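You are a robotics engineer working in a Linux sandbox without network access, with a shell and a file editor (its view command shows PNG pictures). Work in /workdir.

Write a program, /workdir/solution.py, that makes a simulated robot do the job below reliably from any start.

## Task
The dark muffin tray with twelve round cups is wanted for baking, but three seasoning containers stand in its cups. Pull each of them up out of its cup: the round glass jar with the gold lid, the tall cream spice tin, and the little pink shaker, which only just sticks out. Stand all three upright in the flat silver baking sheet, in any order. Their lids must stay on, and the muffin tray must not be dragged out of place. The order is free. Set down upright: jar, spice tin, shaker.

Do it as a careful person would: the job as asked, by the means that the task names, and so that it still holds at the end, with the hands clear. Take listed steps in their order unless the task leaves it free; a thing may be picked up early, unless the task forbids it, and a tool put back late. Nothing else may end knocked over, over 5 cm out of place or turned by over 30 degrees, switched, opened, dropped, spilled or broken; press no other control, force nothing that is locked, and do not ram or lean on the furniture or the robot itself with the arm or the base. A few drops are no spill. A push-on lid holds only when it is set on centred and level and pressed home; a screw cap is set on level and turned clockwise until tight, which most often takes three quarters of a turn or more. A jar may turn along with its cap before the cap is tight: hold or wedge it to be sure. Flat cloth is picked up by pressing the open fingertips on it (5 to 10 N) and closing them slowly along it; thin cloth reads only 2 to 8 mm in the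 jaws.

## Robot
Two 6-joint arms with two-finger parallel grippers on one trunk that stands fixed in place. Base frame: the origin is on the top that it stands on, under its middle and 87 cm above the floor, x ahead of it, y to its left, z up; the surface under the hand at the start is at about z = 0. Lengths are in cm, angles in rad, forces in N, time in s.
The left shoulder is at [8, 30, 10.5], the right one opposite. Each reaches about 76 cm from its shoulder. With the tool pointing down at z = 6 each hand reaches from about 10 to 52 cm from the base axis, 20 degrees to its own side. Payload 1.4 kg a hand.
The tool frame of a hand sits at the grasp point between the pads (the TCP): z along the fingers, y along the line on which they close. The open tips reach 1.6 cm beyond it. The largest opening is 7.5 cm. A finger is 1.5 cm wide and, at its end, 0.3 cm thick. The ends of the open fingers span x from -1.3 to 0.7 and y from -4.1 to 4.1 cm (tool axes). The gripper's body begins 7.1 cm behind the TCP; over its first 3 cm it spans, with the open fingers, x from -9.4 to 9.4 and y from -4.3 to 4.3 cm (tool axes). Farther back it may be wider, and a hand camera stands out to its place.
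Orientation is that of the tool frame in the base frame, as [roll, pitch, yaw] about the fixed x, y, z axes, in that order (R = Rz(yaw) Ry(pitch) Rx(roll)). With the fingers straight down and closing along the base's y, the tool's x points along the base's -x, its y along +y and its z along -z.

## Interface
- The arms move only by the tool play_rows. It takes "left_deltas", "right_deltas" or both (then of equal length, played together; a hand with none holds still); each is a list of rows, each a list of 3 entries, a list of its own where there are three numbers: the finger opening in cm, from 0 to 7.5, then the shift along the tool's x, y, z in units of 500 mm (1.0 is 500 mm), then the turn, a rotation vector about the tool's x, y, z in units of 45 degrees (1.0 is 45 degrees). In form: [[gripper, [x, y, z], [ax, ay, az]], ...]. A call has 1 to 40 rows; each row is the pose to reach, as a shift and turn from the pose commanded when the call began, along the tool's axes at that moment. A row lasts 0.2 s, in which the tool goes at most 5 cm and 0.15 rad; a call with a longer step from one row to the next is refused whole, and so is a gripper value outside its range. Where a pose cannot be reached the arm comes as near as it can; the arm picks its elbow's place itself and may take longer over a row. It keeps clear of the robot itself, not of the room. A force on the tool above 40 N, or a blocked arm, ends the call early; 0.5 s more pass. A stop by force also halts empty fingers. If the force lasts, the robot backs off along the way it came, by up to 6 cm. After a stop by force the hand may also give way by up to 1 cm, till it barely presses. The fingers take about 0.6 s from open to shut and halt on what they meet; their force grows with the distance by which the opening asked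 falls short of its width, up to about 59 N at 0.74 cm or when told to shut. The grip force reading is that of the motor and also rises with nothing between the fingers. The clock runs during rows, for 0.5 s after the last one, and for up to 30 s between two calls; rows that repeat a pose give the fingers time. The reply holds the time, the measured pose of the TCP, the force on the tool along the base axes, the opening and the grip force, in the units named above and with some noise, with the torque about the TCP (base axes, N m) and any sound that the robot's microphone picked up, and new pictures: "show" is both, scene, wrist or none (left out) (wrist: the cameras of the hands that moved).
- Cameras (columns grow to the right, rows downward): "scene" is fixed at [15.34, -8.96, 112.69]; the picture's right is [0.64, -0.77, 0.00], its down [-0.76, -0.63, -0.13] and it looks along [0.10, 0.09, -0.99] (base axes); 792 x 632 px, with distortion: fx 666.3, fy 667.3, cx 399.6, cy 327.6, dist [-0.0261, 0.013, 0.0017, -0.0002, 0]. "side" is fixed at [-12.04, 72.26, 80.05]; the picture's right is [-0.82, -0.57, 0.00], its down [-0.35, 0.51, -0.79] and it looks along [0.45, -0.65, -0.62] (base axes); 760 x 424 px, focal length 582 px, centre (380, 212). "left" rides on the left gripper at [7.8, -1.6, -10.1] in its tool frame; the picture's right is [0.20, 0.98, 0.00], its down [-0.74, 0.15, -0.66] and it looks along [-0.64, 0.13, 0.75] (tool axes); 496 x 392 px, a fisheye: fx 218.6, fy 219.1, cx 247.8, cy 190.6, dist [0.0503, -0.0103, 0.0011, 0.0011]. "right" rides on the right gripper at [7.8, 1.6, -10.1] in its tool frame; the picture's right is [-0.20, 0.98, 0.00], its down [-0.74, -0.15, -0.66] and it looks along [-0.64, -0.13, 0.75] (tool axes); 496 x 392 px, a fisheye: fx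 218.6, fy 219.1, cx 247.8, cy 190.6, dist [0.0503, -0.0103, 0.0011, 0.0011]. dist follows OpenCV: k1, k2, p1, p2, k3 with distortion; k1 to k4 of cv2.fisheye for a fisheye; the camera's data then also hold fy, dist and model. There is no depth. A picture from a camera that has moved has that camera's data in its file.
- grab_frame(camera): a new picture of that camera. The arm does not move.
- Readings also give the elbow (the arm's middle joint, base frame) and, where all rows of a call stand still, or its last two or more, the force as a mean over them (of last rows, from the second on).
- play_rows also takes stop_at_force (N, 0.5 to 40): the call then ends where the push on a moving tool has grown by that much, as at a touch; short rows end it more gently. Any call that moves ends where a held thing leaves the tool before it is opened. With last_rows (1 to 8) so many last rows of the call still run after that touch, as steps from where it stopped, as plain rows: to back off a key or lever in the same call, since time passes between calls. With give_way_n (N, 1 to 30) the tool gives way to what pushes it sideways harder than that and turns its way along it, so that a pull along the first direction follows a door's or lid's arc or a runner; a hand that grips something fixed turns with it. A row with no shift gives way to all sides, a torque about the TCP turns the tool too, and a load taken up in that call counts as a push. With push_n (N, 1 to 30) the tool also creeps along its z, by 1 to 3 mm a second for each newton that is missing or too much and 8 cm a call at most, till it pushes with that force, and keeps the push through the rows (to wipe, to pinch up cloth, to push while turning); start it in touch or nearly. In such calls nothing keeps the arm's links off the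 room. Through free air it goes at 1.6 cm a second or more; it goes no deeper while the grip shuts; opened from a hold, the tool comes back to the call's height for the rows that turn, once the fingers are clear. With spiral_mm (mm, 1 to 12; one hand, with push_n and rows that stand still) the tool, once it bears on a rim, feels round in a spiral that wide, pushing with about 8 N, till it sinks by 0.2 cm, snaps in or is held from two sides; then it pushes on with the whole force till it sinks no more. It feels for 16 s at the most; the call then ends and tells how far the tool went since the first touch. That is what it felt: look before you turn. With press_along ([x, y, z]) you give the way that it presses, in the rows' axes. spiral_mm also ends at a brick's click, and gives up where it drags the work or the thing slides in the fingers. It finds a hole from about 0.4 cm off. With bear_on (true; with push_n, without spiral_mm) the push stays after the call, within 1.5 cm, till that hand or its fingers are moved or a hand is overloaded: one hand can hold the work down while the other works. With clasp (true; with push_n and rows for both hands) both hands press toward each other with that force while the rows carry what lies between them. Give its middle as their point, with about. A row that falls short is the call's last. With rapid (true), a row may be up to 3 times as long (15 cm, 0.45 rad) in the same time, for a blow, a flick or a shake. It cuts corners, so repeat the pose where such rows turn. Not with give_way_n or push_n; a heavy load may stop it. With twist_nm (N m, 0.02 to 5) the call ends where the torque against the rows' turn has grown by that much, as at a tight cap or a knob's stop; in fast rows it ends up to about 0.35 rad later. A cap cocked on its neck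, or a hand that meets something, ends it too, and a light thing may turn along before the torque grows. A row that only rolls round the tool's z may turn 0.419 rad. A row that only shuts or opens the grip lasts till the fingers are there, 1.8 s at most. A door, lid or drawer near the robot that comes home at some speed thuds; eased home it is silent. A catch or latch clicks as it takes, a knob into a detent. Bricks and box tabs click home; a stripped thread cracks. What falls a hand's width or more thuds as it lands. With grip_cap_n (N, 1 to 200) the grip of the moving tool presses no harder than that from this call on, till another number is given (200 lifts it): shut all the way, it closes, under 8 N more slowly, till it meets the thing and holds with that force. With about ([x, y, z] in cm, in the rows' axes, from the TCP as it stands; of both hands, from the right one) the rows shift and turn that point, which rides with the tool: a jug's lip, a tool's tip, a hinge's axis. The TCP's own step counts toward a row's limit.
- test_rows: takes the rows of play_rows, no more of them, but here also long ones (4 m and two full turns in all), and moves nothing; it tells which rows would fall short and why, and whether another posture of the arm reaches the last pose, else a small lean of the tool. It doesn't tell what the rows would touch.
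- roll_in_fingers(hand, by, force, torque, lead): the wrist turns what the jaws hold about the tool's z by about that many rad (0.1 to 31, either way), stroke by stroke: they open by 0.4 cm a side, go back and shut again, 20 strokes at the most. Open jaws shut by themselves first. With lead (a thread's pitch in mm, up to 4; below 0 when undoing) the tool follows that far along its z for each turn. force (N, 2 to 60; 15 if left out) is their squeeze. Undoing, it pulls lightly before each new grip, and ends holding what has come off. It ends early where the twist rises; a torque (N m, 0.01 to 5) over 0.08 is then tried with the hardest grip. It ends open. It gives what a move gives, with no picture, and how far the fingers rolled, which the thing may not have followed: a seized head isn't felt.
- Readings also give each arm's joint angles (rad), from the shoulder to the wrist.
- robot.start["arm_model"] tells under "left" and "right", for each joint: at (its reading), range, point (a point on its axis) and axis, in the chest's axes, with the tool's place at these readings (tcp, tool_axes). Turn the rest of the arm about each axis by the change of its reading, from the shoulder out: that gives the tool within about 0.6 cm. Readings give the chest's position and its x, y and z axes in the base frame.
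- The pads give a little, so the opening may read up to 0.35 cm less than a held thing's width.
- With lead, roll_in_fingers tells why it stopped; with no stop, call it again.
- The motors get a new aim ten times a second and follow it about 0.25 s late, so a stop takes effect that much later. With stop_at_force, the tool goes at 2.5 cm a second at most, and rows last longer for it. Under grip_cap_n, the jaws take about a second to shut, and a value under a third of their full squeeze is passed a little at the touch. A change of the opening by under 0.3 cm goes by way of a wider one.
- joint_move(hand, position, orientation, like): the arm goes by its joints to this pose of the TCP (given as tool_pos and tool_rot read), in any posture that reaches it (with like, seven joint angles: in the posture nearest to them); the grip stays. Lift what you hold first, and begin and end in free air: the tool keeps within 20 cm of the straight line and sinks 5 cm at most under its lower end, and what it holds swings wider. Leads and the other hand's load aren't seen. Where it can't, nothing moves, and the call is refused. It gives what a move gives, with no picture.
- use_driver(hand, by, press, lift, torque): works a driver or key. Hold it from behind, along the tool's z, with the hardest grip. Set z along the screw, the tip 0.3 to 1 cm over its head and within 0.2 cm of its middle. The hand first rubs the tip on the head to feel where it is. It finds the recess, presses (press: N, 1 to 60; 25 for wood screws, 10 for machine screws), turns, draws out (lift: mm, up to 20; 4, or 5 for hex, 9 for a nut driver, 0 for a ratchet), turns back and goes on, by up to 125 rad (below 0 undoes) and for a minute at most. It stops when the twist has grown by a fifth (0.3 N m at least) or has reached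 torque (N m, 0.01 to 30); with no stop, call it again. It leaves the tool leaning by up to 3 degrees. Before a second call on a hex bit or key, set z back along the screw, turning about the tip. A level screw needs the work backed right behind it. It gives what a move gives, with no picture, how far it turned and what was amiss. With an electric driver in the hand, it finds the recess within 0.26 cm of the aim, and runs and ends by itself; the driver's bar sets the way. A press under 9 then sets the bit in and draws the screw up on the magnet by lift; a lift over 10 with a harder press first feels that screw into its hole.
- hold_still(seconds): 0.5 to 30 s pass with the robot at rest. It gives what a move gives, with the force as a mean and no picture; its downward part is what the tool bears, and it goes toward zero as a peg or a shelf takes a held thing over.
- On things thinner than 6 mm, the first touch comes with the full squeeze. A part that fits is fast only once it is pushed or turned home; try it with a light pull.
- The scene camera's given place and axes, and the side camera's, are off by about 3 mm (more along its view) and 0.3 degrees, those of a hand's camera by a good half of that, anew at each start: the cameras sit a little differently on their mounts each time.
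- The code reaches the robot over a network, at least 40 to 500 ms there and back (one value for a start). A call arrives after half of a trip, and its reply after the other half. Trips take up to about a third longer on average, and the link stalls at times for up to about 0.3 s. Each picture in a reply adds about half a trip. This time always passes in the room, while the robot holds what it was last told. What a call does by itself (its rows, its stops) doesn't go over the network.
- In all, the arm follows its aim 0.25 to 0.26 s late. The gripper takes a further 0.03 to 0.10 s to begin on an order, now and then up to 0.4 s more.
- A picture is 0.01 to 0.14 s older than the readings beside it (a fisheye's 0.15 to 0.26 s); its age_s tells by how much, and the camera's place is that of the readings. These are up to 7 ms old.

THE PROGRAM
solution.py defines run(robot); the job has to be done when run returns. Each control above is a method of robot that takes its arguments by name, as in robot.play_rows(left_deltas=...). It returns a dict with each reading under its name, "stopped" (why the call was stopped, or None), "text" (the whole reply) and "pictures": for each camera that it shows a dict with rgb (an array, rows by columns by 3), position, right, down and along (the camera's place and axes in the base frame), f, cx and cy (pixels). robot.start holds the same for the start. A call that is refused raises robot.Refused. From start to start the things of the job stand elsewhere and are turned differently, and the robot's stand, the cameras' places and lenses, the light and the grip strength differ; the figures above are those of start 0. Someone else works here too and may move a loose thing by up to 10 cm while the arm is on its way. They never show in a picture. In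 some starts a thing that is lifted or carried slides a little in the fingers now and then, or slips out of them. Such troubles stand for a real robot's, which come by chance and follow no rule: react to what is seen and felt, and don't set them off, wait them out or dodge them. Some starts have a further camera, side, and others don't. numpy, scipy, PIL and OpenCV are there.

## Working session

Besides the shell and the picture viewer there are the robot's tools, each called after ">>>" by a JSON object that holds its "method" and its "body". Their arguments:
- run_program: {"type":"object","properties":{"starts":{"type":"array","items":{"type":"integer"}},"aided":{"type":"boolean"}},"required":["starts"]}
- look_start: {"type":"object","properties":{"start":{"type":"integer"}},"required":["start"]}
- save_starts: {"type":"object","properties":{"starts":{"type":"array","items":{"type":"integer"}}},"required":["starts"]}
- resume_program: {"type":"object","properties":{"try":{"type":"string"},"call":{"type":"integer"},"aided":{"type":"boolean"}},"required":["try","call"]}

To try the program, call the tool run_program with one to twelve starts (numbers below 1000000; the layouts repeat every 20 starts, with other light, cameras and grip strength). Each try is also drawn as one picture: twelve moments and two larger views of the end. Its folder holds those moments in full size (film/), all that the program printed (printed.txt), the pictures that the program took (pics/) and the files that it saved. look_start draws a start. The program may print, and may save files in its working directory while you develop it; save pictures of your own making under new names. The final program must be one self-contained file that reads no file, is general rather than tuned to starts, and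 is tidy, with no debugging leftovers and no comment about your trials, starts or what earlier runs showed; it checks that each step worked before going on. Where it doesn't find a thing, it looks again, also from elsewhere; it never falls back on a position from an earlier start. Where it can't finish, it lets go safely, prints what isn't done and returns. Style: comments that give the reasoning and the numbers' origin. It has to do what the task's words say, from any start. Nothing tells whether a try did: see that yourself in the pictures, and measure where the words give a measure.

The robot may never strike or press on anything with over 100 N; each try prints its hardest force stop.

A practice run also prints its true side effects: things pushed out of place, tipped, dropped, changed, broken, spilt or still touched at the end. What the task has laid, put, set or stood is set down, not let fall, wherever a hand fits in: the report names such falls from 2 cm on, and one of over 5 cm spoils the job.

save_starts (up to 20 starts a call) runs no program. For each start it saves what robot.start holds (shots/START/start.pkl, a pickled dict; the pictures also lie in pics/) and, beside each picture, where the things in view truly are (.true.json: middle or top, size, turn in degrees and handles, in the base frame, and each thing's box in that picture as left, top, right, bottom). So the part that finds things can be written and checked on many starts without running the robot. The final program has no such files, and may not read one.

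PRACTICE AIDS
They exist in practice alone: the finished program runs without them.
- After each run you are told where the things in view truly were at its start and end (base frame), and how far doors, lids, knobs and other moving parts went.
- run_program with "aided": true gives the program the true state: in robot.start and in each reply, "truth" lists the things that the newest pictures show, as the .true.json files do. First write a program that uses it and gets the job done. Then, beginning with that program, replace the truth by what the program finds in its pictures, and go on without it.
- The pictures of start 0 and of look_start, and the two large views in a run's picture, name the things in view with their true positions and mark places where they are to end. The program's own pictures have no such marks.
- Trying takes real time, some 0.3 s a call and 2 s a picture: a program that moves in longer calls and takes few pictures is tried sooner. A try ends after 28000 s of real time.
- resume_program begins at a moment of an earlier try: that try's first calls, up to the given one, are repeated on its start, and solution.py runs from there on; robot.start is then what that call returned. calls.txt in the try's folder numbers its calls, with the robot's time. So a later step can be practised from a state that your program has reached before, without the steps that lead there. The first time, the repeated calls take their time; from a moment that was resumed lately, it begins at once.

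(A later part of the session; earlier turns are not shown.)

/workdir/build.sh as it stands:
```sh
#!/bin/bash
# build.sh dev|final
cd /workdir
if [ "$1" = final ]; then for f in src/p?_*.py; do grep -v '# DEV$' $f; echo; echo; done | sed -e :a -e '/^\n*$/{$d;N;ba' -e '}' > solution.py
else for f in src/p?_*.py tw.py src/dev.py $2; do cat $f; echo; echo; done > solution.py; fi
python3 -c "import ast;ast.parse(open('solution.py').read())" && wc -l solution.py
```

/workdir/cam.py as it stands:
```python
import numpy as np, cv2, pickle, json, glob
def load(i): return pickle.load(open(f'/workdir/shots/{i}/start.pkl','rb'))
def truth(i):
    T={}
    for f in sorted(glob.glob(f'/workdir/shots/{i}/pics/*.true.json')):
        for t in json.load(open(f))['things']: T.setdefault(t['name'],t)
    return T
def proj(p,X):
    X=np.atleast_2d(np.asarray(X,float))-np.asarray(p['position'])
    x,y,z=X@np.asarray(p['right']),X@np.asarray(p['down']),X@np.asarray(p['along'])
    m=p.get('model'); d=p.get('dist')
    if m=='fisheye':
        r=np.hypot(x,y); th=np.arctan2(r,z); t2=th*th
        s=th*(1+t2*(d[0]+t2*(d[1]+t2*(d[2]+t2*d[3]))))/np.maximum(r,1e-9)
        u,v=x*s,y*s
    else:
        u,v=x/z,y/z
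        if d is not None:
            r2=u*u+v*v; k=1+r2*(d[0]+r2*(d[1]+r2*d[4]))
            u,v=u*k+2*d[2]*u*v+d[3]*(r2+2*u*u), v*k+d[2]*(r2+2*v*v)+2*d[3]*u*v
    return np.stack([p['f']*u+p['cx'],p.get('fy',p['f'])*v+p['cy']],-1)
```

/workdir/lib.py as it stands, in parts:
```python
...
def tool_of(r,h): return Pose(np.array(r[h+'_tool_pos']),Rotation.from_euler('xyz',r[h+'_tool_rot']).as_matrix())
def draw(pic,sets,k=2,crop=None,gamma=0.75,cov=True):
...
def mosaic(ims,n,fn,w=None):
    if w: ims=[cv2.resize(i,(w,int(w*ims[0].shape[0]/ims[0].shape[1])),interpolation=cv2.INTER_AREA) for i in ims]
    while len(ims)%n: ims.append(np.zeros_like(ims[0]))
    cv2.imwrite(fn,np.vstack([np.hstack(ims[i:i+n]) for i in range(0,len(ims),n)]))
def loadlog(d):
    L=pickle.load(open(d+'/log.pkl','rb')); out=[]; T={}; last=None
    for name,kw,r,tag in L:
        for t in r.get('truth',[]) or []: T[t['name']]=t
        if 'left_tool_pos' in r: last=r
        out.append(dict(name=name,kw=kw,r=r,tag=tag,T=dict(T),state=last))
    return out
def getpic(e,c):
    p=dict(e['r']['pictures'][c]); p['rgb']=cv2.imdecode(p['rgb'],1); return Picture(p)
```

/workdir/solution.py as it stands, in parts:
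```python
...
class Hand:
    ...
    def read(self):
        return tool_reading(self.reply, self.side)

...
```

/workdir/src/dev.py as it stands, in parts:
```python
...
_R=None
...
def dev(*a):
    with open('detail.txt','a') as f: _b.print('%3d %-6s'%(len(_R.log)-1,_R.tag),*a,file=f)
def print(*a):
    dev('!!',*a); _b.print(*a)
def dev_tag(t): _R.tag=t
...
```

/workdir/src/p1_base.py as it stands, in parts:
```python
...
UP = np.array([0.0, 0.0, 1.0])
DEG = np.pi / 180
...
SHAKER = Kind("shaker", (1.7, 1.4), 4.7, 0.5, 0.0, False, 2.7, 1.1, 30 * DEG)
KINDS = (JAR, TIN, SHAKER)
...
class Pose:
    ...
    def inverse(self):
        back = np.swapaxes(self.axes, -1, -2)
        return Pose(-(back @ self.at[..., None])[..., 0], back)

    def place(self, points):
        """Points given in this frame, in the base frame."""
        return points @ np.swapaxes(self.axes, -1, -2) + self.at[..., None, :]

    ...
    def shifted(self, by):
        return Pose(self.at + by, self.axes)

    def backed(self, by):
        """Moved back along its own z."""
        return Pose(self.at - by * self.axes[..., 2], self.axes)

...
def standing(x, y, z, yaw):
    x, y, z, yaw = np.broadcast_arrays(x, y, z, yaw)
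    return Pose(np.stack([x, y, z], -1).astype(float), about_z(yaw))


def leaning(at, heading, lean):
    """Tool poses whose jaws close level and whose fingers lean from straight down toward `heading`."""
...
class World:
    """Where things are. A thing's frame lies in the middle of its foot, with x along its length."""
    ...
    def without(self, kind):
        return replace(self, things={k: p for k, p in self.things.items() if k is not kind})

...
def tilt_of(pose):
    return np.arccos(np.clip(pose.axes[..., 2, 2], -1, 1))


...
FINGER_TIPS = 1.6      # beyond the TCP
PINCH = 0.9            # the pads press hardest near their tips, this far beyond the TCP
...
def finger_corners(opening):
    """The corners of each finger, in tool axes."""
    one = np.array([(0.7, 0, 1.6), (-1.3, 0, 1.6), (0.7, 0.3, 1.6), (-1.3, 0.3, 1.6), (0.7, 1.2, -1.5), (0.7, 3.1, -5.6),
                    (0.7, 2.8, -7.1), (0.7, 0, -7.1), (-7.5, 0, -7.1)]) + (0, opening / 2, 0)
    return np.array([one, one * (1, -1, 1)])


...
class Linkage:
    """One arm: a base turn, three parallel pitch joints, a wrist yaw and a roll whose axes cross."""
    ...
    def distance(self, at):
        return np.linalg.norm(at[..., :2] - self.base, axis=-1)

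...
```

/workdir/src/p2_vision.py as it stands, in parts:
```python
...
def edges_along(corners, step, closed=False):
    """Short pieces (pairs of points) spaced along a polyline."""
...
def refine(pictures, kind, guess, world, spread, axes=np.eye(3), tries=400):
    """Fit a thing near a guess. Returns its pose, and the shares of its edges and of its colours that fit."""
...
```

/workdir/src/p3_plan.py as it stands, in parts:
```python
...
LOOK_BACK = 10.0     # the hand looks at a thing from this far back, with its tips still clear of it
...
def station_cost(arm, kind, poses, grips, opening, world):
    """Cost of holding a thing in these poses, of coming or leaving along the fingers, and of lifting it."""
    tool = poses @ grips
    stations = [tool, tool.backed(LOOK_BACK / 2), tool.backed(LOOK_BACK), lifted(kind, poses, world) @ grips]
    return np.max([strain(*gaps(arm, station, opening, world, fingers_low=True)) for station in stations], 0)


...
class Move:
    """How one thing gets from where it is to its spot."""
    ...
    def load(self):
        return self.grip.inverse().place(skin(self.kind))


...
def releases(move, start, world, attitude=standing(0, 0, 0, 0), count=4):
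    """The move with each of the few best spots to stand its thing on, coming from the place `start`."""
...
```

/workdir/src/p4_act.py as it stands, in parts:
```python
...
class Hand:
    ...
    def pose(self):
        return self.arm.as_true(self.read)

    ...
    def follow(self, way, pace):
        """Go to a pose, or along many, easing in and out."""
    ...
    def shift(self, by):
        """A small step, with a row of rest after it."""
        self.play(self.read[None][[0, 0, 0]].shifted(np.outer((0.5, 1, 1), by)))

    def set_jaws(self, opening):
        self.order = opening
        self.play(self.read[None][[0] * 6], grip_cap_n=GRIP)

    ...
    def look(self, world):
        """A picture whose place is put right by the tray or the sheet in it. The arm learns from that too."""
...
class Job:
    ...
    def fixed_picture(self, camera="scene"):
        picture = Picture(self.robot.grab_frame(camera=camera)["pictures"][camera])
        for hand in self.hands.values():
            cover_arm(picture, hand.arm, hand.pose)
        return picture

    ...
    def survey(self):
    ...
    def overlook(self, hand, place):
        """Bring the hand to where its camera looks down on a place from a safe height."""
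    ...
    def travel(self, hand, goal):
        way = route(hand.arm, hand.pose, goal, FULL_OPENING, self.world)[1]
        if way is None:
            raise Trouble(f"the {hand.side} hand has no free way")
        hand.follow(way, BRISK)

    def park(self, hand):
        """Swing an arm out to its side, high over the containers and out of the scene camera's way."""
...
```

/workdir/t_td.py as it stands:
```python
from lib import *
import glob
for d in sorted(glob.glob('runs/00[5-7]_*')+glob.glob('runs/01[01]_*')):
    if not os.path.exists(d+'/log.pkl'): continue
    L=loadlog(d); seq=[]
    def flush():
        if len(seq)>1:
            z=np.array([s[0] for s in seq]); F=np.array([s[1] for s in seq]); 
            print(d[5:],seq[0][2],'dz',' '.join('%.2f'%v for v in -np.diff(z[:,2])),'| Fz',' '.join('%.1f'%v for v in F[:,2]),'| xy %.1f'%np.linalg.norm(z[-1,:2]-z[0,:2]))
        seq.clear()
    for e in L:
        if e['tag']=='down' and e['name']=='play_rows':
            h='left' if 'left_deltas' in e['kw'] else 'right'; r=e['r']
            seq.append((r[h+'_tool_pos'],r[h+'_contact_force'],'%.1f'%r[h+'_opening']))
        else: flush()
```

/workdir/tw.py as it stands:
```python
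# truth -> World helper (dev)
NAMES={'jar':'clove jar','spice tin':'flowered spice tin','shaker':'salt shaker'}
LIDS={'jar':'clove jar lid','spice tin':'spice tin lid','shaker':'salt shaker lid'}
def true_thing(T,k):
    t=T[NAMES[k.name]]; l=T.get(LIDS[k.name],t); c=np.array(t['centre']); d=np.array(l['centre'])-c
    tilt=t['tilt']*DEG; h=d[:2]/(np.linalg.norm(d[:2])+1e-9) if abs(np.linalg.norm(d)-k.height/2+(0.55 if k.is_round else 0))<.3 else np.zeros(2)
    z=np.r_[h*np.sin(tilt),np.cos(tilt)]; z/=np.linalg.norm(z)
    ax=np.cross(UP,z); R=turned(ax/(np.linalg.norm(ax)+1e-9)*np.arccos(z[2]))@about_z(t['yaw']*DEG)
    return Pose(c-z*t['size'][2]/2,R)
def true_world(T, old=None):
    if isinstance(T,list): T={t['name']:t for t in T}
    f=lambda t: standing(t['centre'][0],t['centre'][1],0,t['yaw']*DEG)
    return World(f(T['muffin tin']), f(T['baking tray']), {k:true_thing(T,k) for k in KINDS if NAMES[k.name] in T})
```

```bash
cd /workdir && cat > t_snd.py <<'E'
from lib import *
for d in sorted(glob.glob('runs/0*')):
    if not os.path.exists(d+'/log.pkl'): continue
    L=pickle.load(open(d+'/log.pkl','rb'))
    for i,e in enumerate(L):
        r=e[2]; t=r.get('text','') or ''
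        if 'heard' in t: print(d[5:],i,e[3] if len(e)>3 else '',[l for l in t.split('\n') if 'heard' in l],[k for k in r if 'left' not in k and 'right' not in k])
L=loadlog('runs/007_start19'); e=L[141]; print(len(e['kw']['left_deltas']), e['r']['text'][-700:]); print(L[140]['r']['clock'],e['r']['clock'])
E
python3 t_snd.py; sed -n '/^13[5-9]/p;/^14[0-5]/p' runs/007_start19/detail.txt | cut -c1-170
```

```text
004_start11 59 down ['heard: pop'] ['stopped', 'text', 'clock', 'chest position', 'chest axes', 'heard', 'truth', 'pictures']
004_start11 61 open ['heard: snap'] ['stopped', 'text', 'clock', 'chest position', 'chest axes', 'heard', 'truth', 'pictures']
004_start4 79 down ['heard: pop'] ['stopped', 'text', 'clock', 'chest position', 'chest axes', 'heard', 'truth', 'pictures']
004_start4 82 open ['heard: snap'] ['stopped', 'text', 'clock', 'chest position', 'chest axes', 'heard', 'truth', 'pictures']
005_start4 15 grip ['heard: pop'] ['stopped', 'text', 'clock', 'chest position', 'chest axes', 'heard', 'truth', 'pictures']
005_start4 155 grip ['heard: pop'] ['stopped', 'text', 'clock', 'chest position', 'chest axes', 'heard', 'truth', 'pictures']
007_start15 13 grip ['heard: pop'] ['stopped', 'text', 'clock', 'chest position', 'chest axes', 'heard', 'truth', 'pictures']
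007_start16 27 down ['heard: pop'] ['stopped', 'text', 'clock', 'chest position', 'chest axes', 'heard', 'truth', 'pictures']
007_start16 69 lift ['heard: pop'] ['stopped', 'text', 'clock', 'chest position', 'chest axes', 'heard', 'truth', 'pictures']
007_start16 79 back ['heard: snap'] ['stopped', 'text', 'clock', 'chest position', 'chest axes', 'heard', 'truth', 'pictures']
007_start17 13 grip ['heard: pop'] ['stopped', 'text', 'clock', 'chest position', 'chest axes', 'heard', 'truth', 'pictures']
007_start17 25 back ['heard: snap'] ['stopped', 'text', 'clock', 'chest position', 'chest axes', 'heard', 'truth', 'pictures']
007_start17 77 down ['heard: pop'] ['stopped', 'text', 'clock', 'chest position', 'chest axes', 'heard', 'truth', 'pictures']
007_start18 13 grip ['heard: pop'] ['stopped', 'text', 'clock', 'chest position', 'chest axes', 'heard', 'truth', 'pictures']
007_start19 52 back ['heard: pop'] ['stopped', 'text', 'clock', 'chest position', 'chest axes', 'heard', 'truth', 'pictures']
007_start19 90 grip ['heard: pop'] ['stopped', 'text', 'clock', 'chest position', 'chest axes', 'heard', 'truth', 'pictures']
007_start2 23 down ['heard: pop'] ['stopped', 'text', 'clock', 'chest position', 'chest axes', 'heard', 'truth', 'pictures']
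007_start2 25 back ['heard: snap'] ['stopped', 'text', 'clock', 'chest position', 'chest axes', 'heard', 'truth', 'pictures']
007_start2 50 down ['heard: pop'] ['stopped', 'text', 'clock', 'chest position', 'chest axes', 'heard', 'truth', 'pictures']
007_start2 54 back ['heard: snap'] ['stopped', 'text', 'clock', 'chest position', 'chest axes', 'heard', 'truth', 'pictures']
007_start4 13 grip ['heard: pop'] ['stopped', 'text', 'clock', 'chest position', 'chest axes', 'heard', 'truth', 'pictures']
007_start4 28 back ['heard: snap'] ['stopped', 'text', 'clock', 'chest position', 'chest axes', 'heard', 'truth', 'pictures']
007_start4 63 grip ['heard: pop'] ['stopped', 'text', 'clock', 'chest position', 'chest axes', 'heard', 'truth', 'pictures']
007_start5 13 grip ['heard: pop'] ['stopped', 'text', 'clock', 'chest position', 'chest axes', 'heard', 'truth', 'pictures']
007_start5 27 back ['heard: snap'] ['stopped', 'text', 'clock', 'chest position', 'chest axes', 'heard', 'truth', 'pictures']
007_start5 40 grip ['heard: pop'] ['stopped', 'text', 'clock', 'chest position', 'chest axes', 'heard', 'truth', 'pictures']
007_start5 51 back ['heard: snap'] ['stopped', 'text', 'clock', 'chest position', 'chest axes', 'heard', 'truth', 'pictures']
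008_start0 23 grip ['heard: pop'] ['stopped', 'text', 'clock', 'chest position', 'chest axes', 'heard', 'truth', 'pictures']
008_start0 34 X ['heard: snap'] ['stopped', 'text', 'clock', 'chest position', 'chest axes', 'heard', 'truth', 'pictures']
009_start24 102 X ['heard: pop'] ['stopped', 'text', 'clock', 'chest position', 'chest axes', 'heard', 'truth', 'pictures']
009_start24 106 X ['heard: snap'] ['stopped', 'text', 'clock', 'chest position', 'chest axes', 'heard', 'truth', 'pictures']
011_start19 518 X ['heard: pop'] ['stopped', 'text', 'clock', 'chest position', 'chest axes', 'heard', 'truth', 'pictures']
011_start2 402 grip ['heard: pop'] ['stopped', 'text', 'clock', 'chest position', 'chest axes', 'heard', 'truth', 'pictures']
011_start2 417 back ['heard: snap'] ['stopped', 'text', 'clock', 'chest position', 'chest axes', 'heard', 'stops so far', 'truth', 'pictures']
011_start24 389 down ['heard: pop'] ['stopped', 'text', 'clock', 'chest position', 'chest axes', 'heard', 'truth', 'pictures']
011_start24 391 X ['heard: snap'] ['stopped', 'text', 'clock', 'chest position', 'chest axes', 'heard', 'truth', 'pictures']
011_start24 395 X ['heard: pop'] ['stopped', 'text', 'clock', 'chest position', 'chest axes', 'heard', 'truth', 'pictures']
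011_start24 400 X ['heard: snap'] ['stopped', 'text', 'clock', 'chest position', 'chest axes', 'heard', 'truth', 'pictures']
011_start24 402 X ['heard: pop'] ['stopped', 'text', 'clock', 'chest position', 'chest axes', 'heard', 'truth', 'pictures']
011_start24 407 X ['heard: snap'] ['stopped', 'text', 'clock', 'chest position', 'chest axes', 'heard', 'truth', 'pictures']
011_start24 416 X ['heard: pop'] ['stopped', 'text', 'clock', 'chest position', 'chest axes', 'heard', 'truth', 'pictures']
011_start24 421 X ['heard: snap'] ['stopped', 'text', 'clock', 'chest position', 'chest axes', 'heard', 'truth', 'pictures']
011_start24 481 X ['heard: pop'] ['stopped', 'text', 'clock', 'chest position', 'chest axes', 'heard', 'truth', 'pictures']
011_start39 391 grip ['heard: pop'] ['stopped', 'text', 'clock', 'chest position', 'chest axes', 'heard', 'truth', 'pictures']
011_start39 406 X ['heard: snap'] ['stopped', 'text', 'clock', 'chest position', 'chest axes', 'heard', 'truth', 'pictures']
011_start4 206 X ['heard: pop'] ['stopped', 'text', 'clock', 'chest position', 'chest axes', 'heard', 'truth', 'pictures']
011_start4 212 X ['heard: snap'] ['stopped', 'text', 'clock', 'chest position', 'chest axes', 'heard', 'truth', 'pictures']
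011_start4 230 X ['heard: pop'] ['stopped', 'text', 'clock', 'chest position', 'chest axes', 'heard', 'truth', 'pictures']
011_start44 413 down ['heard: pop'] ['stopped', 'text', 'clock', 'chest position', 'chest axes', 'heard', 'truth', 'pictures']
011_start44 415 X ['heard: snap'] ['stopped', 'text', 'clock', 'chest position', 'chest axes', 'heard', 'truth', 'pictures']
011_start44 419 X ['heard: pop'] ['stopped', 'text', 'clock', 'chest position', 'chest axes', 'heard', 'truth', 'pictures']
011_start44 424 X ['heard: snap'] ['stopped', 'text', 'clock', 'chest position', 'chest axes', 'heard', 'truth', 'pictures']
011_start44 426 X ['heard: pop'] ['stopped', 'text', 'clock', 'chest position', 'chest axes', 'heard', 'truth', 'pictures']
011_start64 199 X ['heard: pop'] ['stopped', 'text', 'clock', 'chest position', 'chest axes', 'heard', 'truth', 'pictures']
011_start64 420 down ['heard: pop'] ['stopped', 'text', 'clock', 'chest position', 'chest axes', 'heard', 'truth', 'pictures']
011_start64 423 back ['heard: snap'] ['stopped', 'text', 'clock', 'chest position', 'chest axes', 'heard', 'stops so far', 'truth', 'pictures']
11 nt angles: [-0.23, 0.052, 0.0, 1.656, 1.524, 1.342, 0.853]
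left_elbow: [9.31, 30.78, 36.91]
left hand out of reach, approached as far as the arm can: row 8 (row 8: joint 4 at its end (1 is at the shoulder); short by 1.3 cm and 0.0 rad)
right_tool_pos: [11.82, -57.52, 23.75]
right_tool_rot: [3.122, 0.698, 1.732]
right_contact_force: [0.1, -0.6, 0.2]
right_ft_torque: [0.07, 0.02, -0.01]
right_opening: 3.93
right_gripper_force: 0.1
right_joint angles: [-1.36, -0.358, 0.0, 1.772, 1.028, 1.585, 0.038]
right_elbow: [4.51, -22.9, 35.19]
left joints allow a turn about the tool's z of: [2.269, -0.524]
chest position: [0.02, -0.01, 10.49]
chest axes: [[1.0, 0.0, 0.0], [0.0, 1.0, 0.0], [0.0, 0.0, 1.0]]
359.0 361.2
135 pre    l t353 [30.2 28.1 14.9] err [-0.05 -0.02 -0.16] 1.0 F [-3.4, -0.4, -2.2] op 7.5 g 0.0  
137 pre    look 0 0.00 [0. 0. 0.] [0. 0. 0.]
137 pre    look 229 0.71 [-0.16 -0.04  0.25] [ 0.3  0.4 -0.7]
137 pre    thing 0.40 -45 TRUE d[ 3.7 15.4 -1.9] ang 71 (tilt 0)
138 mid    l t357 [29.8 27.2 10.7] err [-0.21  0.01  0.04] 0.4 F [2.4, 1.7, 0.8] op 7.5 g 0.1  
139 mid    look 0 0.00 [0. 0. 0.] [0. 0. 0.]
139 mid    look 191 0.63 [-0.3  -0.08  0.13] [ 0.2  0.2 -0.5]
139 mid    thing 0.38 -92 TRUE d[ 3.6 15.4 -1.9] ang 71 (tilt 0)
139 mid    !! Trouble: the spice tin is not where it was.
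140 back   l t359 [29.7 27.2 10.7] err [-0.02 -0.01 -0.03] 0.1 F [2.3, 0.7, 0.9] op 7.5 g 0.1  
141 back   l t361 [30.  28.6 17.2] err [ 0.07 -0.69 -3.34] 0.9 F [-0.4, -0.4, -1.2] op 7.5 g 0.1  
141 back   !! Trouble: the left hand fell short of its goal.
142 park   l t365 [10.9 57.4 23.9] err [ 0.06 -0.18 -0.12] 0.6 F [1.6, -1.0, -1.8] op 7.5 g 0.0  
143 survey tray [ 29.3 -24. ] sheet [39.8 14.5] 164
143 survey    jar  [32.  19.2  0.4] tilt 0 TRUE d[ 0.  -0.1 -0.1] ang 0 (tilt 0)
143 survey    spice tin  [27.3 20.4  2.3] tilt 71 TRUE d[ 3.7 15.4 -1.9] ang 71 (tilt 0)
143 survey    shaker  [36.5 10.4  0.4] tilt 1 TRUE d[-0.   0.1  0. ] ang 1 (tilt 0)
143 survey == spice tin left lean 12 w 5.0
144 pre    l t374 [30.1 28.5 14.9] err [-0.09  0.33 -0.18] 0.9 F [-3.1, 0.5, -1.8] op 7.5 g 0.2  
```

```bash
cd /workdir && cat > t_snd.py <<'E'
from lib import *
def lidstate(T):
    o=[]
    for k in KINDS:
        b,l=T[NAMES[k.name]],T[LIDS[k.name]]
        o.append('%.2f(%d/%d)'%(np.linalg.norm(np.array(b['centre'])-l['centre']),b['tilt'],l['tilt']))
    return ' '.join(o)
for d in sorted(glob.glob('runs/00[3-7]*')+glob.glob('runs/011*')):
    if not os.path.exists(d+'/log.pkl'): continue
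    try: L=loadlog(d)
    except Exception as ex: print(d,ex); continue
    for i,e in enumerate(L):
        r=e['r']
        if 'heard' in r:
            h='left' if 'left_deltas' in e['kw'] else 'right'; p=tool_of(r,h)
            print(d[5:],i,e['tag'],r['heard'],'op',r[h+'_opening'],'g',r[h+'_gripper_force'],'z %.1f lean %d'%(p.at[2],np.arccos(-p.axes[2,2])/DEG),'Fz',r[h+'_contact_force'][2])
    if d<'runs/008' and any('heard' in e['r'] for e in L): print('    end',lidstate(L[-1]['T']),' start',lidstate(L[0]['T']))
E
python3 t_snd.py; cat runs/007_start15/calls.txt | head -20
```

```text
004_start11 59 down pop op 3.36 g 20.5 z 2.9 lean 35 Fz 15.3
004_start11 61 open snap op 5.47 g 0.0 z 2.4 lean 33 Fz 1.5
    end 4.50(0/0) 4.80(0/0) 2.40(0/0)  start 4.50(3/3) 4.90(0/0) 2.40(0/0)
004_start4 79 down pop op 2.75 g 25.9 z 4.0 lean 32 Fz 12.8
004_start4 82 open snap op 4.95 g 0.0 z 2.4 lean 29 Fz 2.4
    end 4.50(0/0) 4.86(76/76) 2.40(0/0)  start 4.50(3/3) 4.90(0/0) 2.40(0/0)
005_start4 15 grip pop op 3.34 g 24.6 z 3.8 lean 28 Fz 2.2
005_start4 155 grip pop op 3.48 g 22.3 z 8.8 lean 42 Fz 0.5
    end 4.50(0/0) 4.95(0/0) 21.82(0/0)  start 4.50(3/3) 4.90(0/0) 2.40(0/0)
007_start15 13 grip pop op 3.31 g 56.4 z 3.7 lean 34 Fz 3.7
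    end 4.50(0/0) 4.80(0/0) 2.50(0/0)  start 4.50(3/3) 4.90(0/0) 2.40(0/0)
007_start16 27 down pop op 3.31 g 53.6 z 3.5 lean 28 Fz 16.7
007_start16 69 lift pop op 3.43 g 53.8 z 12.5 lean 55 Fz -3.1
007_start16 79 back snap op 6.51 g 0.1 z 7.0 lean 55 Fz 0.8
    end 4.50(0/0) 4.70(0/0) 2.50(0/0)  start 4.50(3/3) 4.90(0/0) 2.40(0/0)
007_start17 13 grip pop op 2.7 g 50.8 z 3.7 lean 28 Fz 2.0
007_start17 25 back snap op 3.9 g 0.1 z 3.4 lean 31 Fz -0.5
007_start17 77 down pop op 4.93 g 51.0 z 6.4 lean 37 Fz 11.6
    end 4.50(0/0) 4.82(0/0) 2.40(0/0)  start 4.50(3/3) 4.90(0/0) 2.40(0/0)
007_start18 13 grip pop op 3.32 g 52.6 z 4.3 lean 31 Fz 1.8
    end 4.50(0/0) 4.80(0/0) 2.40(0/0)  start 4.50(3/3) 4.90(0/0) 2.40(0/0)
007_start19 52 back pop op 4.54 g 0.0 z 3.7 lean 30 Fz 1.3
007_start19 90 grip pop op 3.42 g 56.4 z 8.8 lean 44 Fz 2.0
    end 4.50(0/0) 12.65(18/180) 2.42(0/0)  start 4.50(3/3) 4.90(0/0) 2.40(0/0)
007_start2 23 down pop op 3.4 g 59.0 z 6.5 lean 37 Fz 9.1
007_start2 25 back snap op 6.5 g 0.0 z 6.7 lean 37 Fz 0.4
007_start2 50 down pop op 2.7 g 58.9 z 3.6 lean 28 Fz 19.1
007_start2 54 back snap op 3.9 g 0.0 z 2.5 lean 28 Fz 1.1
    end 4.50(0/0) 4.80(0/0) 2.40(0/0)  start 4.50(3/3) 4.90(0/0) 2.40(0/0)
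007_start4 13 grip pop op 3.32 g 52.0 z 3.7 lean 28 Fz 3.6
007_start4 28 back snap op 4.51 g 0.1 z 2.4 lean 26 Fz 1.7
007_start4 63 grip pop op 3.41 g 51.9 z 8.7 lean 53 Fz 0.5
    end 4.50(0/0) 4.96(67/67) 2.40(0/0)  start 4.50(3/3) 4.90(0/0) 2.40(0/0)
007_start5 13 grip pop op 3.35 g 49.5 z 3.0 lean 30 Fz 0.0
007_start5 27 back snap op 4.54 g 0.1 z 1.9 lean 28 Fz 2.1
007_start5 40 grip pop op 3.42 g 49.6 z 9.5 lean 36 Fz 0.3
007_start5 51 back snap op 6.52 g 0.1 z 7.1 lean 38 Fz 0.9
    end 4.50(0/0) 4.80(0/0) 2.40(0/0)  start 4.50(3/3) 4.90(0/0) 2.40(0/0)
011_start19 518 X pop op 2.71 g 57.1 z 3.4 lean 36 Fz 0.8
011_start2 402 grip pop op 2.7 g 59.1 z 4.0 lean 25 Fz 0.5
011_start2 417 back snap op 3.9 g 0.1 z 3.7 lean 28 Fz -0.3
011_start24 389 down pop op 2.72 g 52.3 z 3.4 lean 21 Fz 21.3
011_start24 391 X snap op 4.82 g 0.0 z 2.9 lean 20 Fz 1.7
011_start24 395 X pop op 2.72 g 52.7 z 3.5 lean 26 Fz -0.2
011_start24 400 X snap op 4.82 g 0.1 z 3.5 lean 26 Fz -0.8
011_start24 402 X pop op 2.71 g 51.6 z 2.8 lean 25 Fz 1.0
011_start24 407 X snap op 4.81 g 0.0 z 2.9 lean 25 Fz -0.7
011_start24 416 X pop op 2.72 g 52.0 z 3.3 lean 25 Fz 0.3
011_start24 421 X snap op 4.82 g 0.0 z 3.4 lean 25 Fz 0.2
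011_start24 481 X pop op 2.71 g 51.7 z 7.4 lean 25 Fz 1.3
011_start39 391 grip pop op 3.38 g 56.8 z 4.1 lean 25 Fz 0.8
011_start39 406 X snap op 5.35 g 0.0 z 2.8 lean 28 Fz 1.2
011_start4 206 X pop op 2.73 g 51.7 z 3.2 lean 25 Fz -0.2
011_start4 212 X snap op 4.82 g 0.1 z 3.1 lean 25 Fz 1.6
011_start4 230 X pop op 2.71 g 51.8 z 3.0 lean 26 Fz 0.3
011_start44 413 down pop op 2.72 g 52.1 z 3.5 lean 19 Fz 19.1
011_start44 415 X snap op 4.82 g 0.1 z 3.1 lean 19 Fz 1.6
011_start44 419 X pop op 2.72 g 51.7 z 3.4 lean 24 Fz 1.0
011_start44 424 X snap op 4.82 g 0.1 z 3.4 lean 24 Fz -0.3
011_start44 426 X pop op 2.72 g 51.9 z 2.7 lean 24 Fz 1.5
011_start64 199 X pop op 3.42 g 51.1 z 8.5 lean 26 Fz -2.1
011_start64 420 down pop op 2.73 g 51.9 z 2.9 lean 21 Fz 21.6
011_start64 423 back snap op 3.93 g 0.1 z 2.7 lean 21 Fz 2.3
1 6.9 s play_rows
2 14.4 s play_rows
3 14.5 s grab_frame
4 28.5 s play_rows
5 28.6 s grab_frame
6 33.2 s play_rows
7 33.2 s grab_frame
8 35.2 s grab_frame
9 37.3 s play_rows
10 37.3 s grab_frame
11 39.7 s play_rows
12 41.3 s play_rows
13 43.3 s play_rows
14 45.9 s play_rows
15 46.0 s grab_frame
16 50.9 s play_rows
17 50.9 s grab_frame
18 51.3 s grab_frame
19 55.3 s play_rows
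20 56.4 s play_rows
```

```bash
cd /workdir && cat > t_pop.py <<'E'
from lib import *
print([ (t['name'],t['size'],t['centre']) for t in truth(0) ] if isinstance(truth(0),list) else [(n,t['size'],t['centre']) for n,t in truth(0).items()])
import re
for d in sorted(glob.glob('runs/011*')):
    L=loadlog(d); lines=open(d+'/detail.txt').read().split('\n')
    G=[(int(l.split()[0]),l.split('GRIP')[1].split()) for l in lines if 'GRIP shaker' in l]
    o=[]
    for n,(c,w) in enumerate(G):
        h=w[1]; e=L[c]; p=tool_of(e['r'],h); nxt=G[n+1][0] if n+1<len(G) else len(L)
        ev=[(j-c,L[j]['r']['heard']) for j in range(c,nxt) if 'heard' in L[j]['r']]
        o.append('%d%s'%(n%3,''.join('[%d%s]'%(a,b[0]) for a,b in ev)))
    if G: print(d[5:],'lean %d op %.1f g %d'%(np.arccos(-p.axes[2,2])/DEG,e['r'][h+'_opening'],e['r'][h+'_gripper_force']),' '.join(o))
E
python3 t_pop.py; cp solution.py /tmp/sol_keep.py; printf 'def run(robot):\n    pass\n' > solution.py; tail -2 runs/007_start15/calls.txt runs/007_start18/calls.txt runs/007_start17/calls.txt
```

```text
Traceback (most recent call last):
  File "/workdir/t_pop.py", line 2, in <module>
    print([ (t['name'],t['size'],t['centre']) for t in truth(0) ] if isinstance(truth(0),list) else [(n,t['size'],t['centre']) for n,t in truth(0).items()])
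                                                                                                                  ~^^^^^^^^^^
KeyError: 'centre'
tail: option used in invalid context -- 2
```

```bash
cd /workdir && cat solution.py | head -5; ls -la /tmp/sol_keep.py
sed -i "2s/.*/T=truth(0); T=T if isinstance(T,list) else list(T.values()); print([(t['name'],t.get('size'),t.get('centre')) for t in T])/" t_pop.py; python3 t_pop.py; for s in 15 16 17 18; do tail -n 1 runs/007_start$s/calls.txt; done
```

```text
def run(robot):
    pass
-rw-r--r-- 1 agent agent 80399 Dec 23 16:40 /tmp/sol_keep.py
[('clove jar', [6.2, 6.2, 9.7], [21.8, -13.1, 7.9]), ('baking sheet', [35.5, 23.5], None), ('flowered spice tin', [5.0, 3.5, 9.1], [38.3, -21.1, 7.5]), ('salt shaker', [3.4, 2.8, 4.2], [30.0, -5.1, 2.5]), ('spice tin lid', [5.2, 3.7, 0.5], [38.3, -21.1, 12.4]), ('baking tray', [39.0, 27.0, 1.8], [39.0, 28.7, 0.9]), ('muffin tin', [35.0, 26.5, 3.3], [30.0, -17.1, 1.6]), ('clove jar lid', [6.2, 6.2, 1.2], [22.0, -13.1, 12.4]), ('salt shaker lid', [3.4, 2.8, 0.5], [30.0, -5.1, 4.9])]
011_start19 lean 35 op 2.7 g 57 0 1 2 0 1 2 0 1 2 0 1 2 0[0p] 1 2 0 1 2
011_start24 lean 25 op 2.7 g 52 0[0p][5s] 1[0p][5s] 2 0[0p][5s] 1 2 0 1 2 0 1 2 0[2p] 1 2 0 1 2
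011_start39 lean 32 op 3.3 g 56 0 1 2 0 1 2 0 1 2 0 1 2 0 1 2 0 1 2
011_start4 lean 25 op 2.7 g 51 0[0p][6s] 1 2 0[0p] 1 2 0 1 2 0 1 2 0 1 2 0 1 2
011_start44 lean 24 op 2.7 g 52 0[0p][5s] 1[0p] 2 0 1 2 0 1 2 0 1 2 0 1 2 0 1 2
81 182.6 s grab_frame
83 196.6 s grab_frame
83 187.4 s grab_frame
81 199.9 s grab_frame
```

>>> {"method": "resume_program", "body": {"try": "007_start15", "call": 81}}

```text
start 15: the program ran to its end; ended at 183 s after 0 calls; force stops 0; side effects: none; picture: runs/012_start15/film.png
truly, at the start (base frame, cm): clove jar middle [21.8, -24.9, 7.9], turned 180.0 degrees; baking sheet top [32.8, 20.8, 0.4], turned -117.0 degrees; flowered spice tin middle [38.3, -32.9, 7.5], turned -180.0 degrees; salt shaker middle [30.0, -16.9, 2.5], turned 180.0 degrees; spice tin lid middle [38.3, -32.9, 12.4], turned -180.0 degrees; salt shaker lid middle [30.0, -16.9, 4.9], turned 180.0 degrees; muffin tin middle [30.0, -28.9, 1.6], turned -90.0 degrees; baking tray middle [32.8, 20.8, 0.9], turned -117.0 degrees; clove jar lid middle [22.0, -24.9, 12.4], turned 180.0 degrees
truly, at the end (base frame, cm): clove jar middle [26.2, 14.9, 5.3], turned -112.0 degrees; baking sheet top [32.8, 20.8, 0.4], turned -117.0 degrees; flowered spice tin middle [37.3, 18.9, 5.0], turned -77.0 degrees; salt shaker middle [33.0, 8.2, 2.5], turned -130.0 degrees; muffin tin middle [30.0, -28.9, 1.6], turned -90.0 degrees
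```

>>> {"method": "resume_program", "body": {"try": "007_start17", "call": 83}}

```text
start 17: the program ran to its end; ended at 187 s after 0 calls; force stops 0; side effects: flower tin/cap came off; picture: runs/013_start17/film.png
truly, at the start (base frame, cm): clove jar middle [38.7, 11.0, 7.9], turned 0.0 degrees; baking sheet top [36.8, -28.6, 0.4], turned 136.0 degrees; flowered spice tin middle [22.2, 19.0, 7.5], turned 0.0 degrees; salt shaker middle [30.5, 3.0, 2.5], turned 0.0 degrees; baking tray middle [36.8, -28.6, 0.9], turned 136.0 degrees; clove jar lid middle [38.5, 11.0, 12.4], turned 0.0 degrees; spice tin lid middle [22.2, 19.0, 12.4], turned 0.0 degrees; muffin tin middle [30.5, 15.0, 1.6], turned 90.0 degrees; salt shaker lid middle [30.5, 3.0, 4.9], turned 0.0 degrees
truly, at the end (base frame, cm): clove jar middle [39.0, -26.7, 5.3], turned -36.0 degrees; baking sheet top [36.8, -28.6, 0.4], turned 136.0 degrees; flowered spice tin middle [28.3, -25.6, 5.0], turned -124.0 degrees; salt shaker middle [32.1, -16.9, 2.5], turned -61.0 degrees; spice tin lid middle [27.9, -25.4, 9.8], turned -123.0 degrees; clove jar lid middle [39.0, -26.7, 9.8], turned -36.0 degrees
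```

```bash
cd /workdir && cat > t_pad.py <<'E'
from lib import *
L=loadlog('runs/007_start15'); ims=[]
for c in (10,15):
    e=L[c]; cam=e['kw']['camera']; pic=getpic(e,cam); st=e['state']; tool=tool_of(st,cam); op=st[cam+'_opening']
    pad=np.array([(0.7,0,1.6),(-1.3,0,1.6),(-2.9,0,-1),(0.7,0,-1)])+(0,op/2,0)
    sets=[(tool.place(edges_along(pad*(1,s,1),0.25,True)[:,0]),(0,255,0)) for s in (1,-1)]+[(tool.place(finger_corners(op).reshape(-1,3)),(0,0,255))]
    ims.append(draw(pic,sets,4,cov=False,gamma=.5)[480:1380,560:1460])
mosaic(ims,2,'v/a.png')
E
python3 t_pad.py
```

```text
(no output)
```

View /workdir/v/a.png

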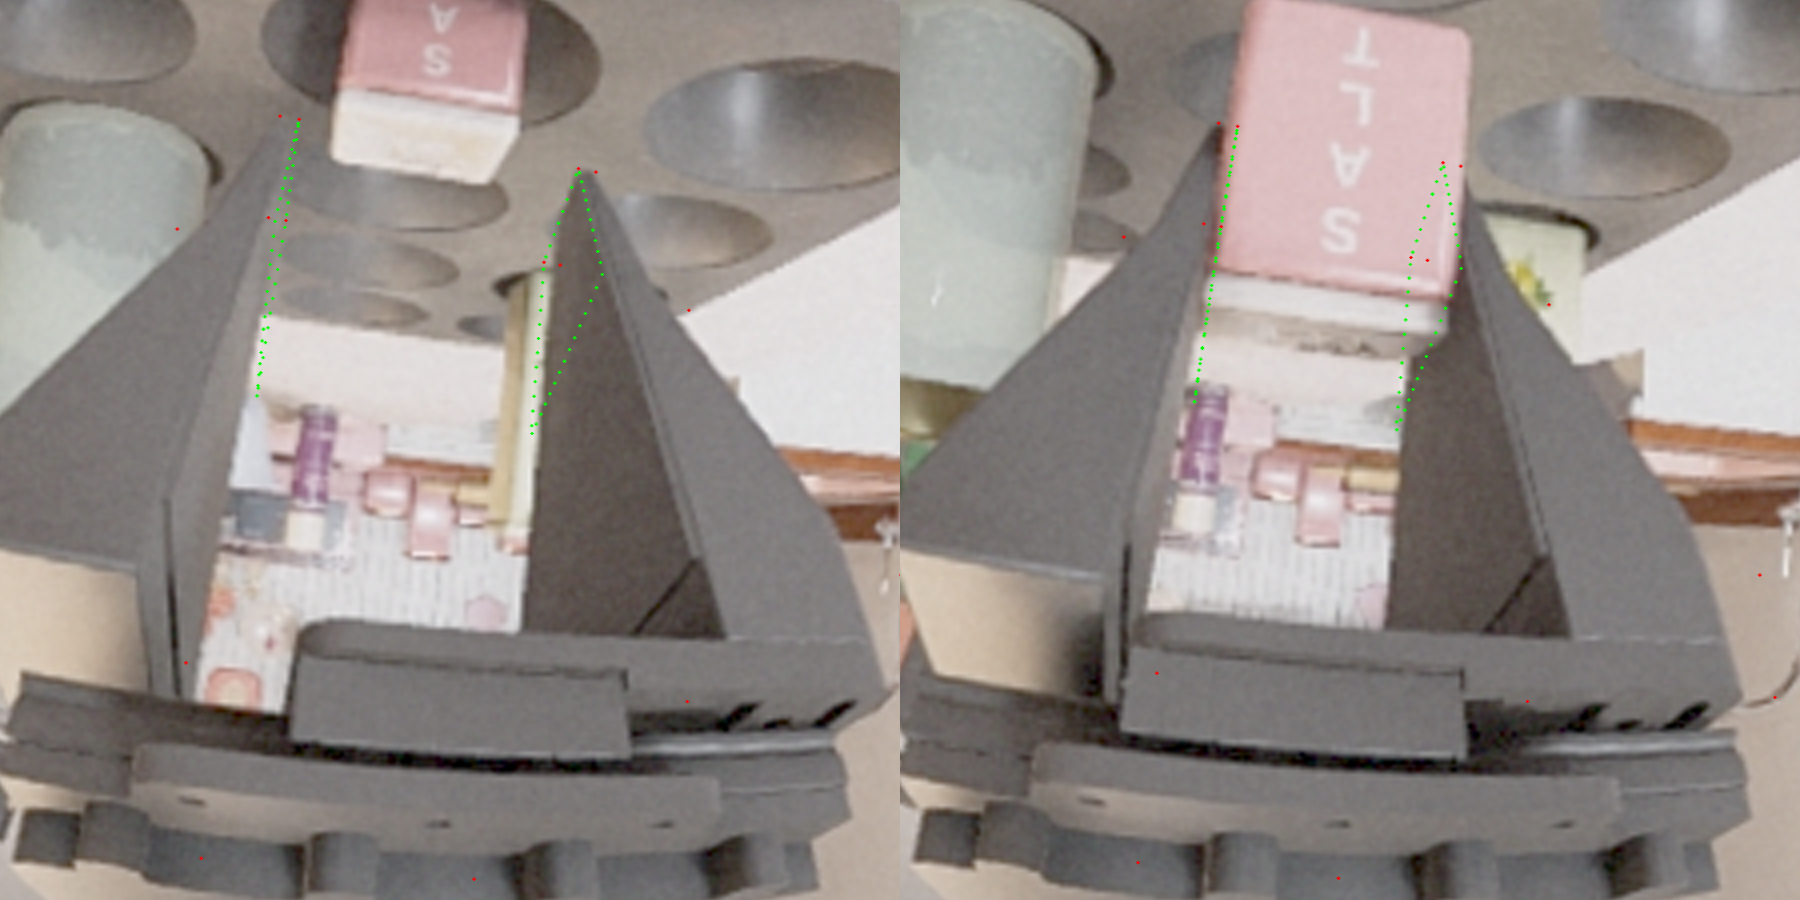

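```bash
cd /workdir && cat > t_deep.py <<'E'
from lib import *
for i in range(20):
    s=load(i); w=true_world(truth(i)); arms=[Linkage(h,s) for h in ('left','right')]; p=w.things[SHAKER]; o=''
    for arm in arms:
        if arm.distance(p.at)>58: continue
        for world in (w.without(SHAKER),World(w.tray,w.sheet)):
            row=''
            for lean in (0,5,10,15,20,25,30):
                hd=0 if abs(p.yaw)<1 else np.pi
                g=leaning(UP*1.5,hd,lean*DEG).backed(PINCH)
                c=station_cost(arm,SHAKER,p,g,3.6,world)
                r=releases(Move(0,SHAKER,arm,2.8,g),p.at,world,count=1)
                row+=' %s/%s'%('%.0f'%c if np.isfinite(c) else '-','%.0f'%r[0].cost if r else '-')
            o+=' | %s d%.0f%s'%(arm.side[0],arm.distance(p.at),row)
    print(i,o)
E
python3 t_deep.py
```

```text
0  | l d43 -/2 -/2 3/2 2/2 3/2 4/2 -/3 | l d43 -/2 -/2 1/2 0/2 0/2 0/2 1/3 | r d35 1/- 0/- 0/- 1/- 3/6 4/5 -/2 | r d35 1/- 0/- 0/- 0/- 0/6 0/5 1/2
1  | l d41 -/3 3/3 3/3 2/3 3/3 4/3 -/3 | l d41 -/3 2/3 0/3 0/3 0/3 0/3 1/3 | r d44 -/- -/- 1/- 1/- 3/- 4/- -/- | r d44 -/- -/- 1/- 0/- 0/- 0/- 1/-
2  | l d40 -/- -/- -/6 -/3 3/2 2/2 1/2 | l d40 -/- 1/- 0/6 0/3 0/2 0/2 1/2 | r d44 -/2 -/2 -/2 -/2 3/2 2/2 1/2 | r d44 -/2 -/2 2/2 0/2 0/2 0/2 1/2
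3  | l d31 3/2 3/2 3/2 2/2 3/2 4/2 -/2 | l d31 0/2 0/2 0/2 0/2 0/2 1/2 3/2 | r d41 -/- 2/- 0/- 1/- 3/- 4/- -/5 | r d41 -/- 2/- 0/- 0/- 0/- 1/- 1/5
4  | l d43 -/2 -/2 3/2 2/2 3/2 4/2 -/2 | l d43 -/2 -/2 1/2 0/2 0/2 0/2 1/2 | r d39 -/- 1/- 0/- 1/7 3/5 4/2 -/2 | r d39 -/- 1/- 0/- 0/7 0/5 0/2 1/2
5  | l d52 -/3 -/3 -/3 -/3 -/3 -/3 -/3 | l d52 -/3 -/3 -/3 -/3 -/3 -/3 -/3 | r d28 0/- 0/- 0/7 1/3 2/3 4/3 -/3 | r d28 0/- 0/- 0/7 0/3 0/3 0/3 1/3
6  | l d45 -/2 -/2 3/2 2/2 3/2 4/2 -/2 | l d45 -/2 -/2 1/2 0/2 0/2 0/2 1/2 | r d47 -/- -/- -/- 1/- 3/- 4/- -/7 | r d47 -/- -/- -/- 1/- 0/- 0/- 1/7
7  | l d46 -/3 -/3 -/3 2/3 3/3 4/3 -/3 | l d46 -/3 -/3 -/3 2/3 0/3 0/3 1/3 | r d32 0/- 0/- 0/- 1/- 3/- 4/7 -/4 | r d32 0/- 0/- 0/- 0/- 0/- 0/7 1/4
8  | l d46 -/3 -/2 -/2 2/2 2/2 4/2 -/2 | l d46 -/3 -/2 -/2 0/2 0/2 0/2 1/2 | r d49 -/- -/- -/- 3/- 3/- 4/- -/- | r d49 -/- -/- -/- 2/- 0/- 0/- 1/-
9  | l d39 -/- -/- -/- -/- 3/- 2/- 1/7 | l d39 -/- 1/- 0/- 0/- 0/- 0/- 1/7 | r d43 -/3 -/3 -/3 -/3 3/3 2/3 1/3 | r d43 -/3 -/3 1/3 0/3 0/3 0/3 1/3
10  | l d26 3/2 3/2 3/2 2/2 2/2 4/2 -/2 | l d26 0/2 0/2 0/2 0/2 0/2 0/2 1/2 | r d57 -/- -/- -/- -/- -/- -/- -/- | r d57 -/- -/- -/- -/- -/- -/- -/-
11  | l d53 -/2 -/2 -/2 -/2 -/2 -/2 -/2 | l d53 -/2 -/2 -/2 -/2 -/2 -/2 2/2 | r d43 -/8 -/8 0/3 1/2 2/2 4/2 -/2 | r d43 -/8 -/8 0/3 0/2 0/2 0/2 1/2
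12  | l d46 -/2 -/2 -/2 2/2 3/2 4/2 -/2 | l d46 -/2 -/2 -/2 0/2 0/2 0/2 1/2 | r d42 -/- -/- 0/- 1/4 3/2 4/2 -/2 | r d42 -/- -/- 0/- 0/4 0/2 0/2 1/2
13  | r d25 0/3 0/2 0/2 1/2 2/2 4/2 -/2 | r d25 0/3 0/2 0/2 0/2 0/2 0/2 1/2
14  | l d43 -/3 -/3 3/3 2/3 3/3 4/3 -/3 | l d43 -/3 -/3 1/3 0/3 0/3 0/3 1/3 | r d39 -/- 0/- 0/- 1/- 3/- 4/- -/- | r d39 -/- 0/- 0/- 0/- 0/- 0/- 1/-
15  | l d53 -/3 -/3 -/3 -/3 -/3 -/3 -/3 | l d53 -/3 -/3 -/3 -/3 -/3 -/3 -/3 | r d27 0/- 0/- 0/5 1/3 2/3 4/3 -/3 | r d27 0/- 0/- 0/5 0/3 0/3 0/3 1/3
16  | l d43 -/2 -/2 3/2 2/2 3/2 4/2 -/2 | l d43 -/2 -/2 1/2 0/2 0/2 0/2 1/2 | r d39 -/- 1/- 0/- 1/6 3/2 4/2 -/2 | r d39 -/- 1/- 0/- 0/6 0/2 0/2 1/2
17  | l d36 -/- -/- -/- -/- 3/5 2/3 1/2 | l d36 2/- 0/- 0/- 0/- 0/5 0/3 1/2 | r d41 -/2 -/2 -/2 -/2 3/2 2/2 1/2 | r d41 -/2 2/2 0/2 0/2 0/2 0/2 1/2
18  | l d45 -/2 -/2 -/2 2/2 3/2 4/2 -/2 | l d45 -/2 -/2 -/2 0/2 0/2 0/2 1/2 | r d41 -/- 2/- 0/- 1/- 3/6 4/5 -/2 | r d41 -/- 2/- 0/- 0/- 0/6 0/5 1/2
19  | l d48 -/2 -/2 -/2 -/2 3/2 4/2 -/2 | l d48 -/2 -/2 -/2 -/2 2/2 0/2 1/2 | r d31 0/- 0/- 0/7 1/3 3/2 4/2 -/2 | r d31 0/- 0/- 0/7 0/3 0/2 0/2 1/2
```

```bash
cd /workdir && cat > src/x5.py <<'E'
def work(self):
    global GRIP
    for hand in self.hands.values(): self.park(hand)
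    self.survey(); kind=SHAKER; rng=np.random.default_rng(1)
    p=self.world.things[kind]; hd=0 if abs(p.yaw)<1 else np.pi
    def grip(lean,hold,dd): return leaning(np.array([dd*np.cos(hd),0,hold]),hd,lean*DEG).backed(PINCH)
    hand=min(self.hands.values(),key=lambda h:h.arm.distance(p.at)); op=3.7
    self.overlook(hand,self.world.tray.at); hand.look(self.world); hand.order=op
    self.travel(hand,(p@grip(15,1.5,0.3)).backed(LOOK_BACK)); scene=self.fixed_picture()
    pic=hand.look(self.world); hand.follow((p@grip(15,1.5,0.3)).backed(5.5),1.5); pic=hand.look(self.world)
    p,sup,_=refine([scene,pic],kind,p,self.world,(0.3,0.3,0.1,0.03,0.03,0.06))
    tp=lambda: true_thing(_R.truth,kind); off=p.at-tp().at; tray0=_R.truth['muffin tin']['centre']
    def lid():
        b,l=_R.truth[NAMES[kind.name]],_R.truth[LIDS[kind.name]]
        return np.round(np.array(l['centre'])-b['centre'],1)
    dev('XX off',np.round(off,2)); dev_tag('X'); loose=False
    for i in range(18):
        lean,hold,dd,GRIP=XS[i%len(XS)]; t=tp().shifted(off); n0=len(_R.log)
        if tilt_of(t)>10*DEG: break
        if t.axes[0,0]*np.cos(hd)<0: t=t@standing(0,0,0,np.pi)
        t=t@standing(*rng.normal(0,0.1,2),0,rng.normal(0,2*DEG)); goal=t@grip(lean,hold,dd)
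        hand.follow(goal.backed(1.0),1.0); hand.follow(goal,0.5); F=hand.reply[hand.side+'_contact_force']; moved=np.linalg.norm(tp().at+off-t.at)
        hand.set_jaws(0); n1=len(_R.log); start=hand.pose; z0=tp().at[2]; w=hand.opening; got=(tp().shifted(off).inverse()@start).backed(-PINCH).at
        hand.follow(start.shifted(UP*4),1.5); slid=(hand.pose.at[2]-start.at[2])-(tp().at[2]-z0)
        hand.follow(hand.pose.shifted((p.at-off-tp().at)+UP*0.15),1.5); n2=len(_R.log)
        hand.set_jaws(op); hand.follow(hand.pose.backed(3.5),1.5)
        ev=[('grip' if j<n1 else 'move' if j<n2 else 'open',_R.log[j][2]['heard']) for j in range(n0,len(_R.log)) if 'heard' in _R.log[j][2]]
        dev('XX',XS[i%len(XS)],'got',np.round(got,1),'F',F,'moved %.1f w %.2f slid %.1f'%(moved,w,slid),lid(),ev,'tray',np.round(np.subtract(_R.truth['muffin tin']['centre'],tray0)[:2],1))
        if ev and ev[-1][1].endswith('pop'):
            top=leaning(tp().at+off+UP*(kind.height+1.8),hd+tp().yaw*0,15*DEG).backed(FINGER_TIPS); top=leaning(top.backed(-FINGER_TIPS).at,0.,15*DEG).backed(FINGER_TIPS)
            hand.follow(hand.pose.backed(2),1.5); hand.follow(top,1.5); GRIP=15.; hand.set_jaws(0); o=[]
            for _ in range(12):
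                hand.shift(-UP*0.35); o.append((hand.reply[hand.side+'_contact_force'][2],hand.reply.get('heard','')))
                if o[-1][1] or o[-1][0]>20: break
            dev('XX press',o,lid()); hand.follow(top,1.5); hand.set_jaws(op)
    hand.follow(hand.pose.backed(4),1.5); self.park(hand); self.fixed_picture()
Job.work=work
XS=[(15,1.2,0.3,60.),(15,1.7,0.3,60.),(20,2.5,0,20.),(20,1.3,0.4,60.),(20,2.5,0,60.),(20,2.5,0,12.)]
E
./build.sh dev src/x5.py
```

```text
1539 solution.py
```

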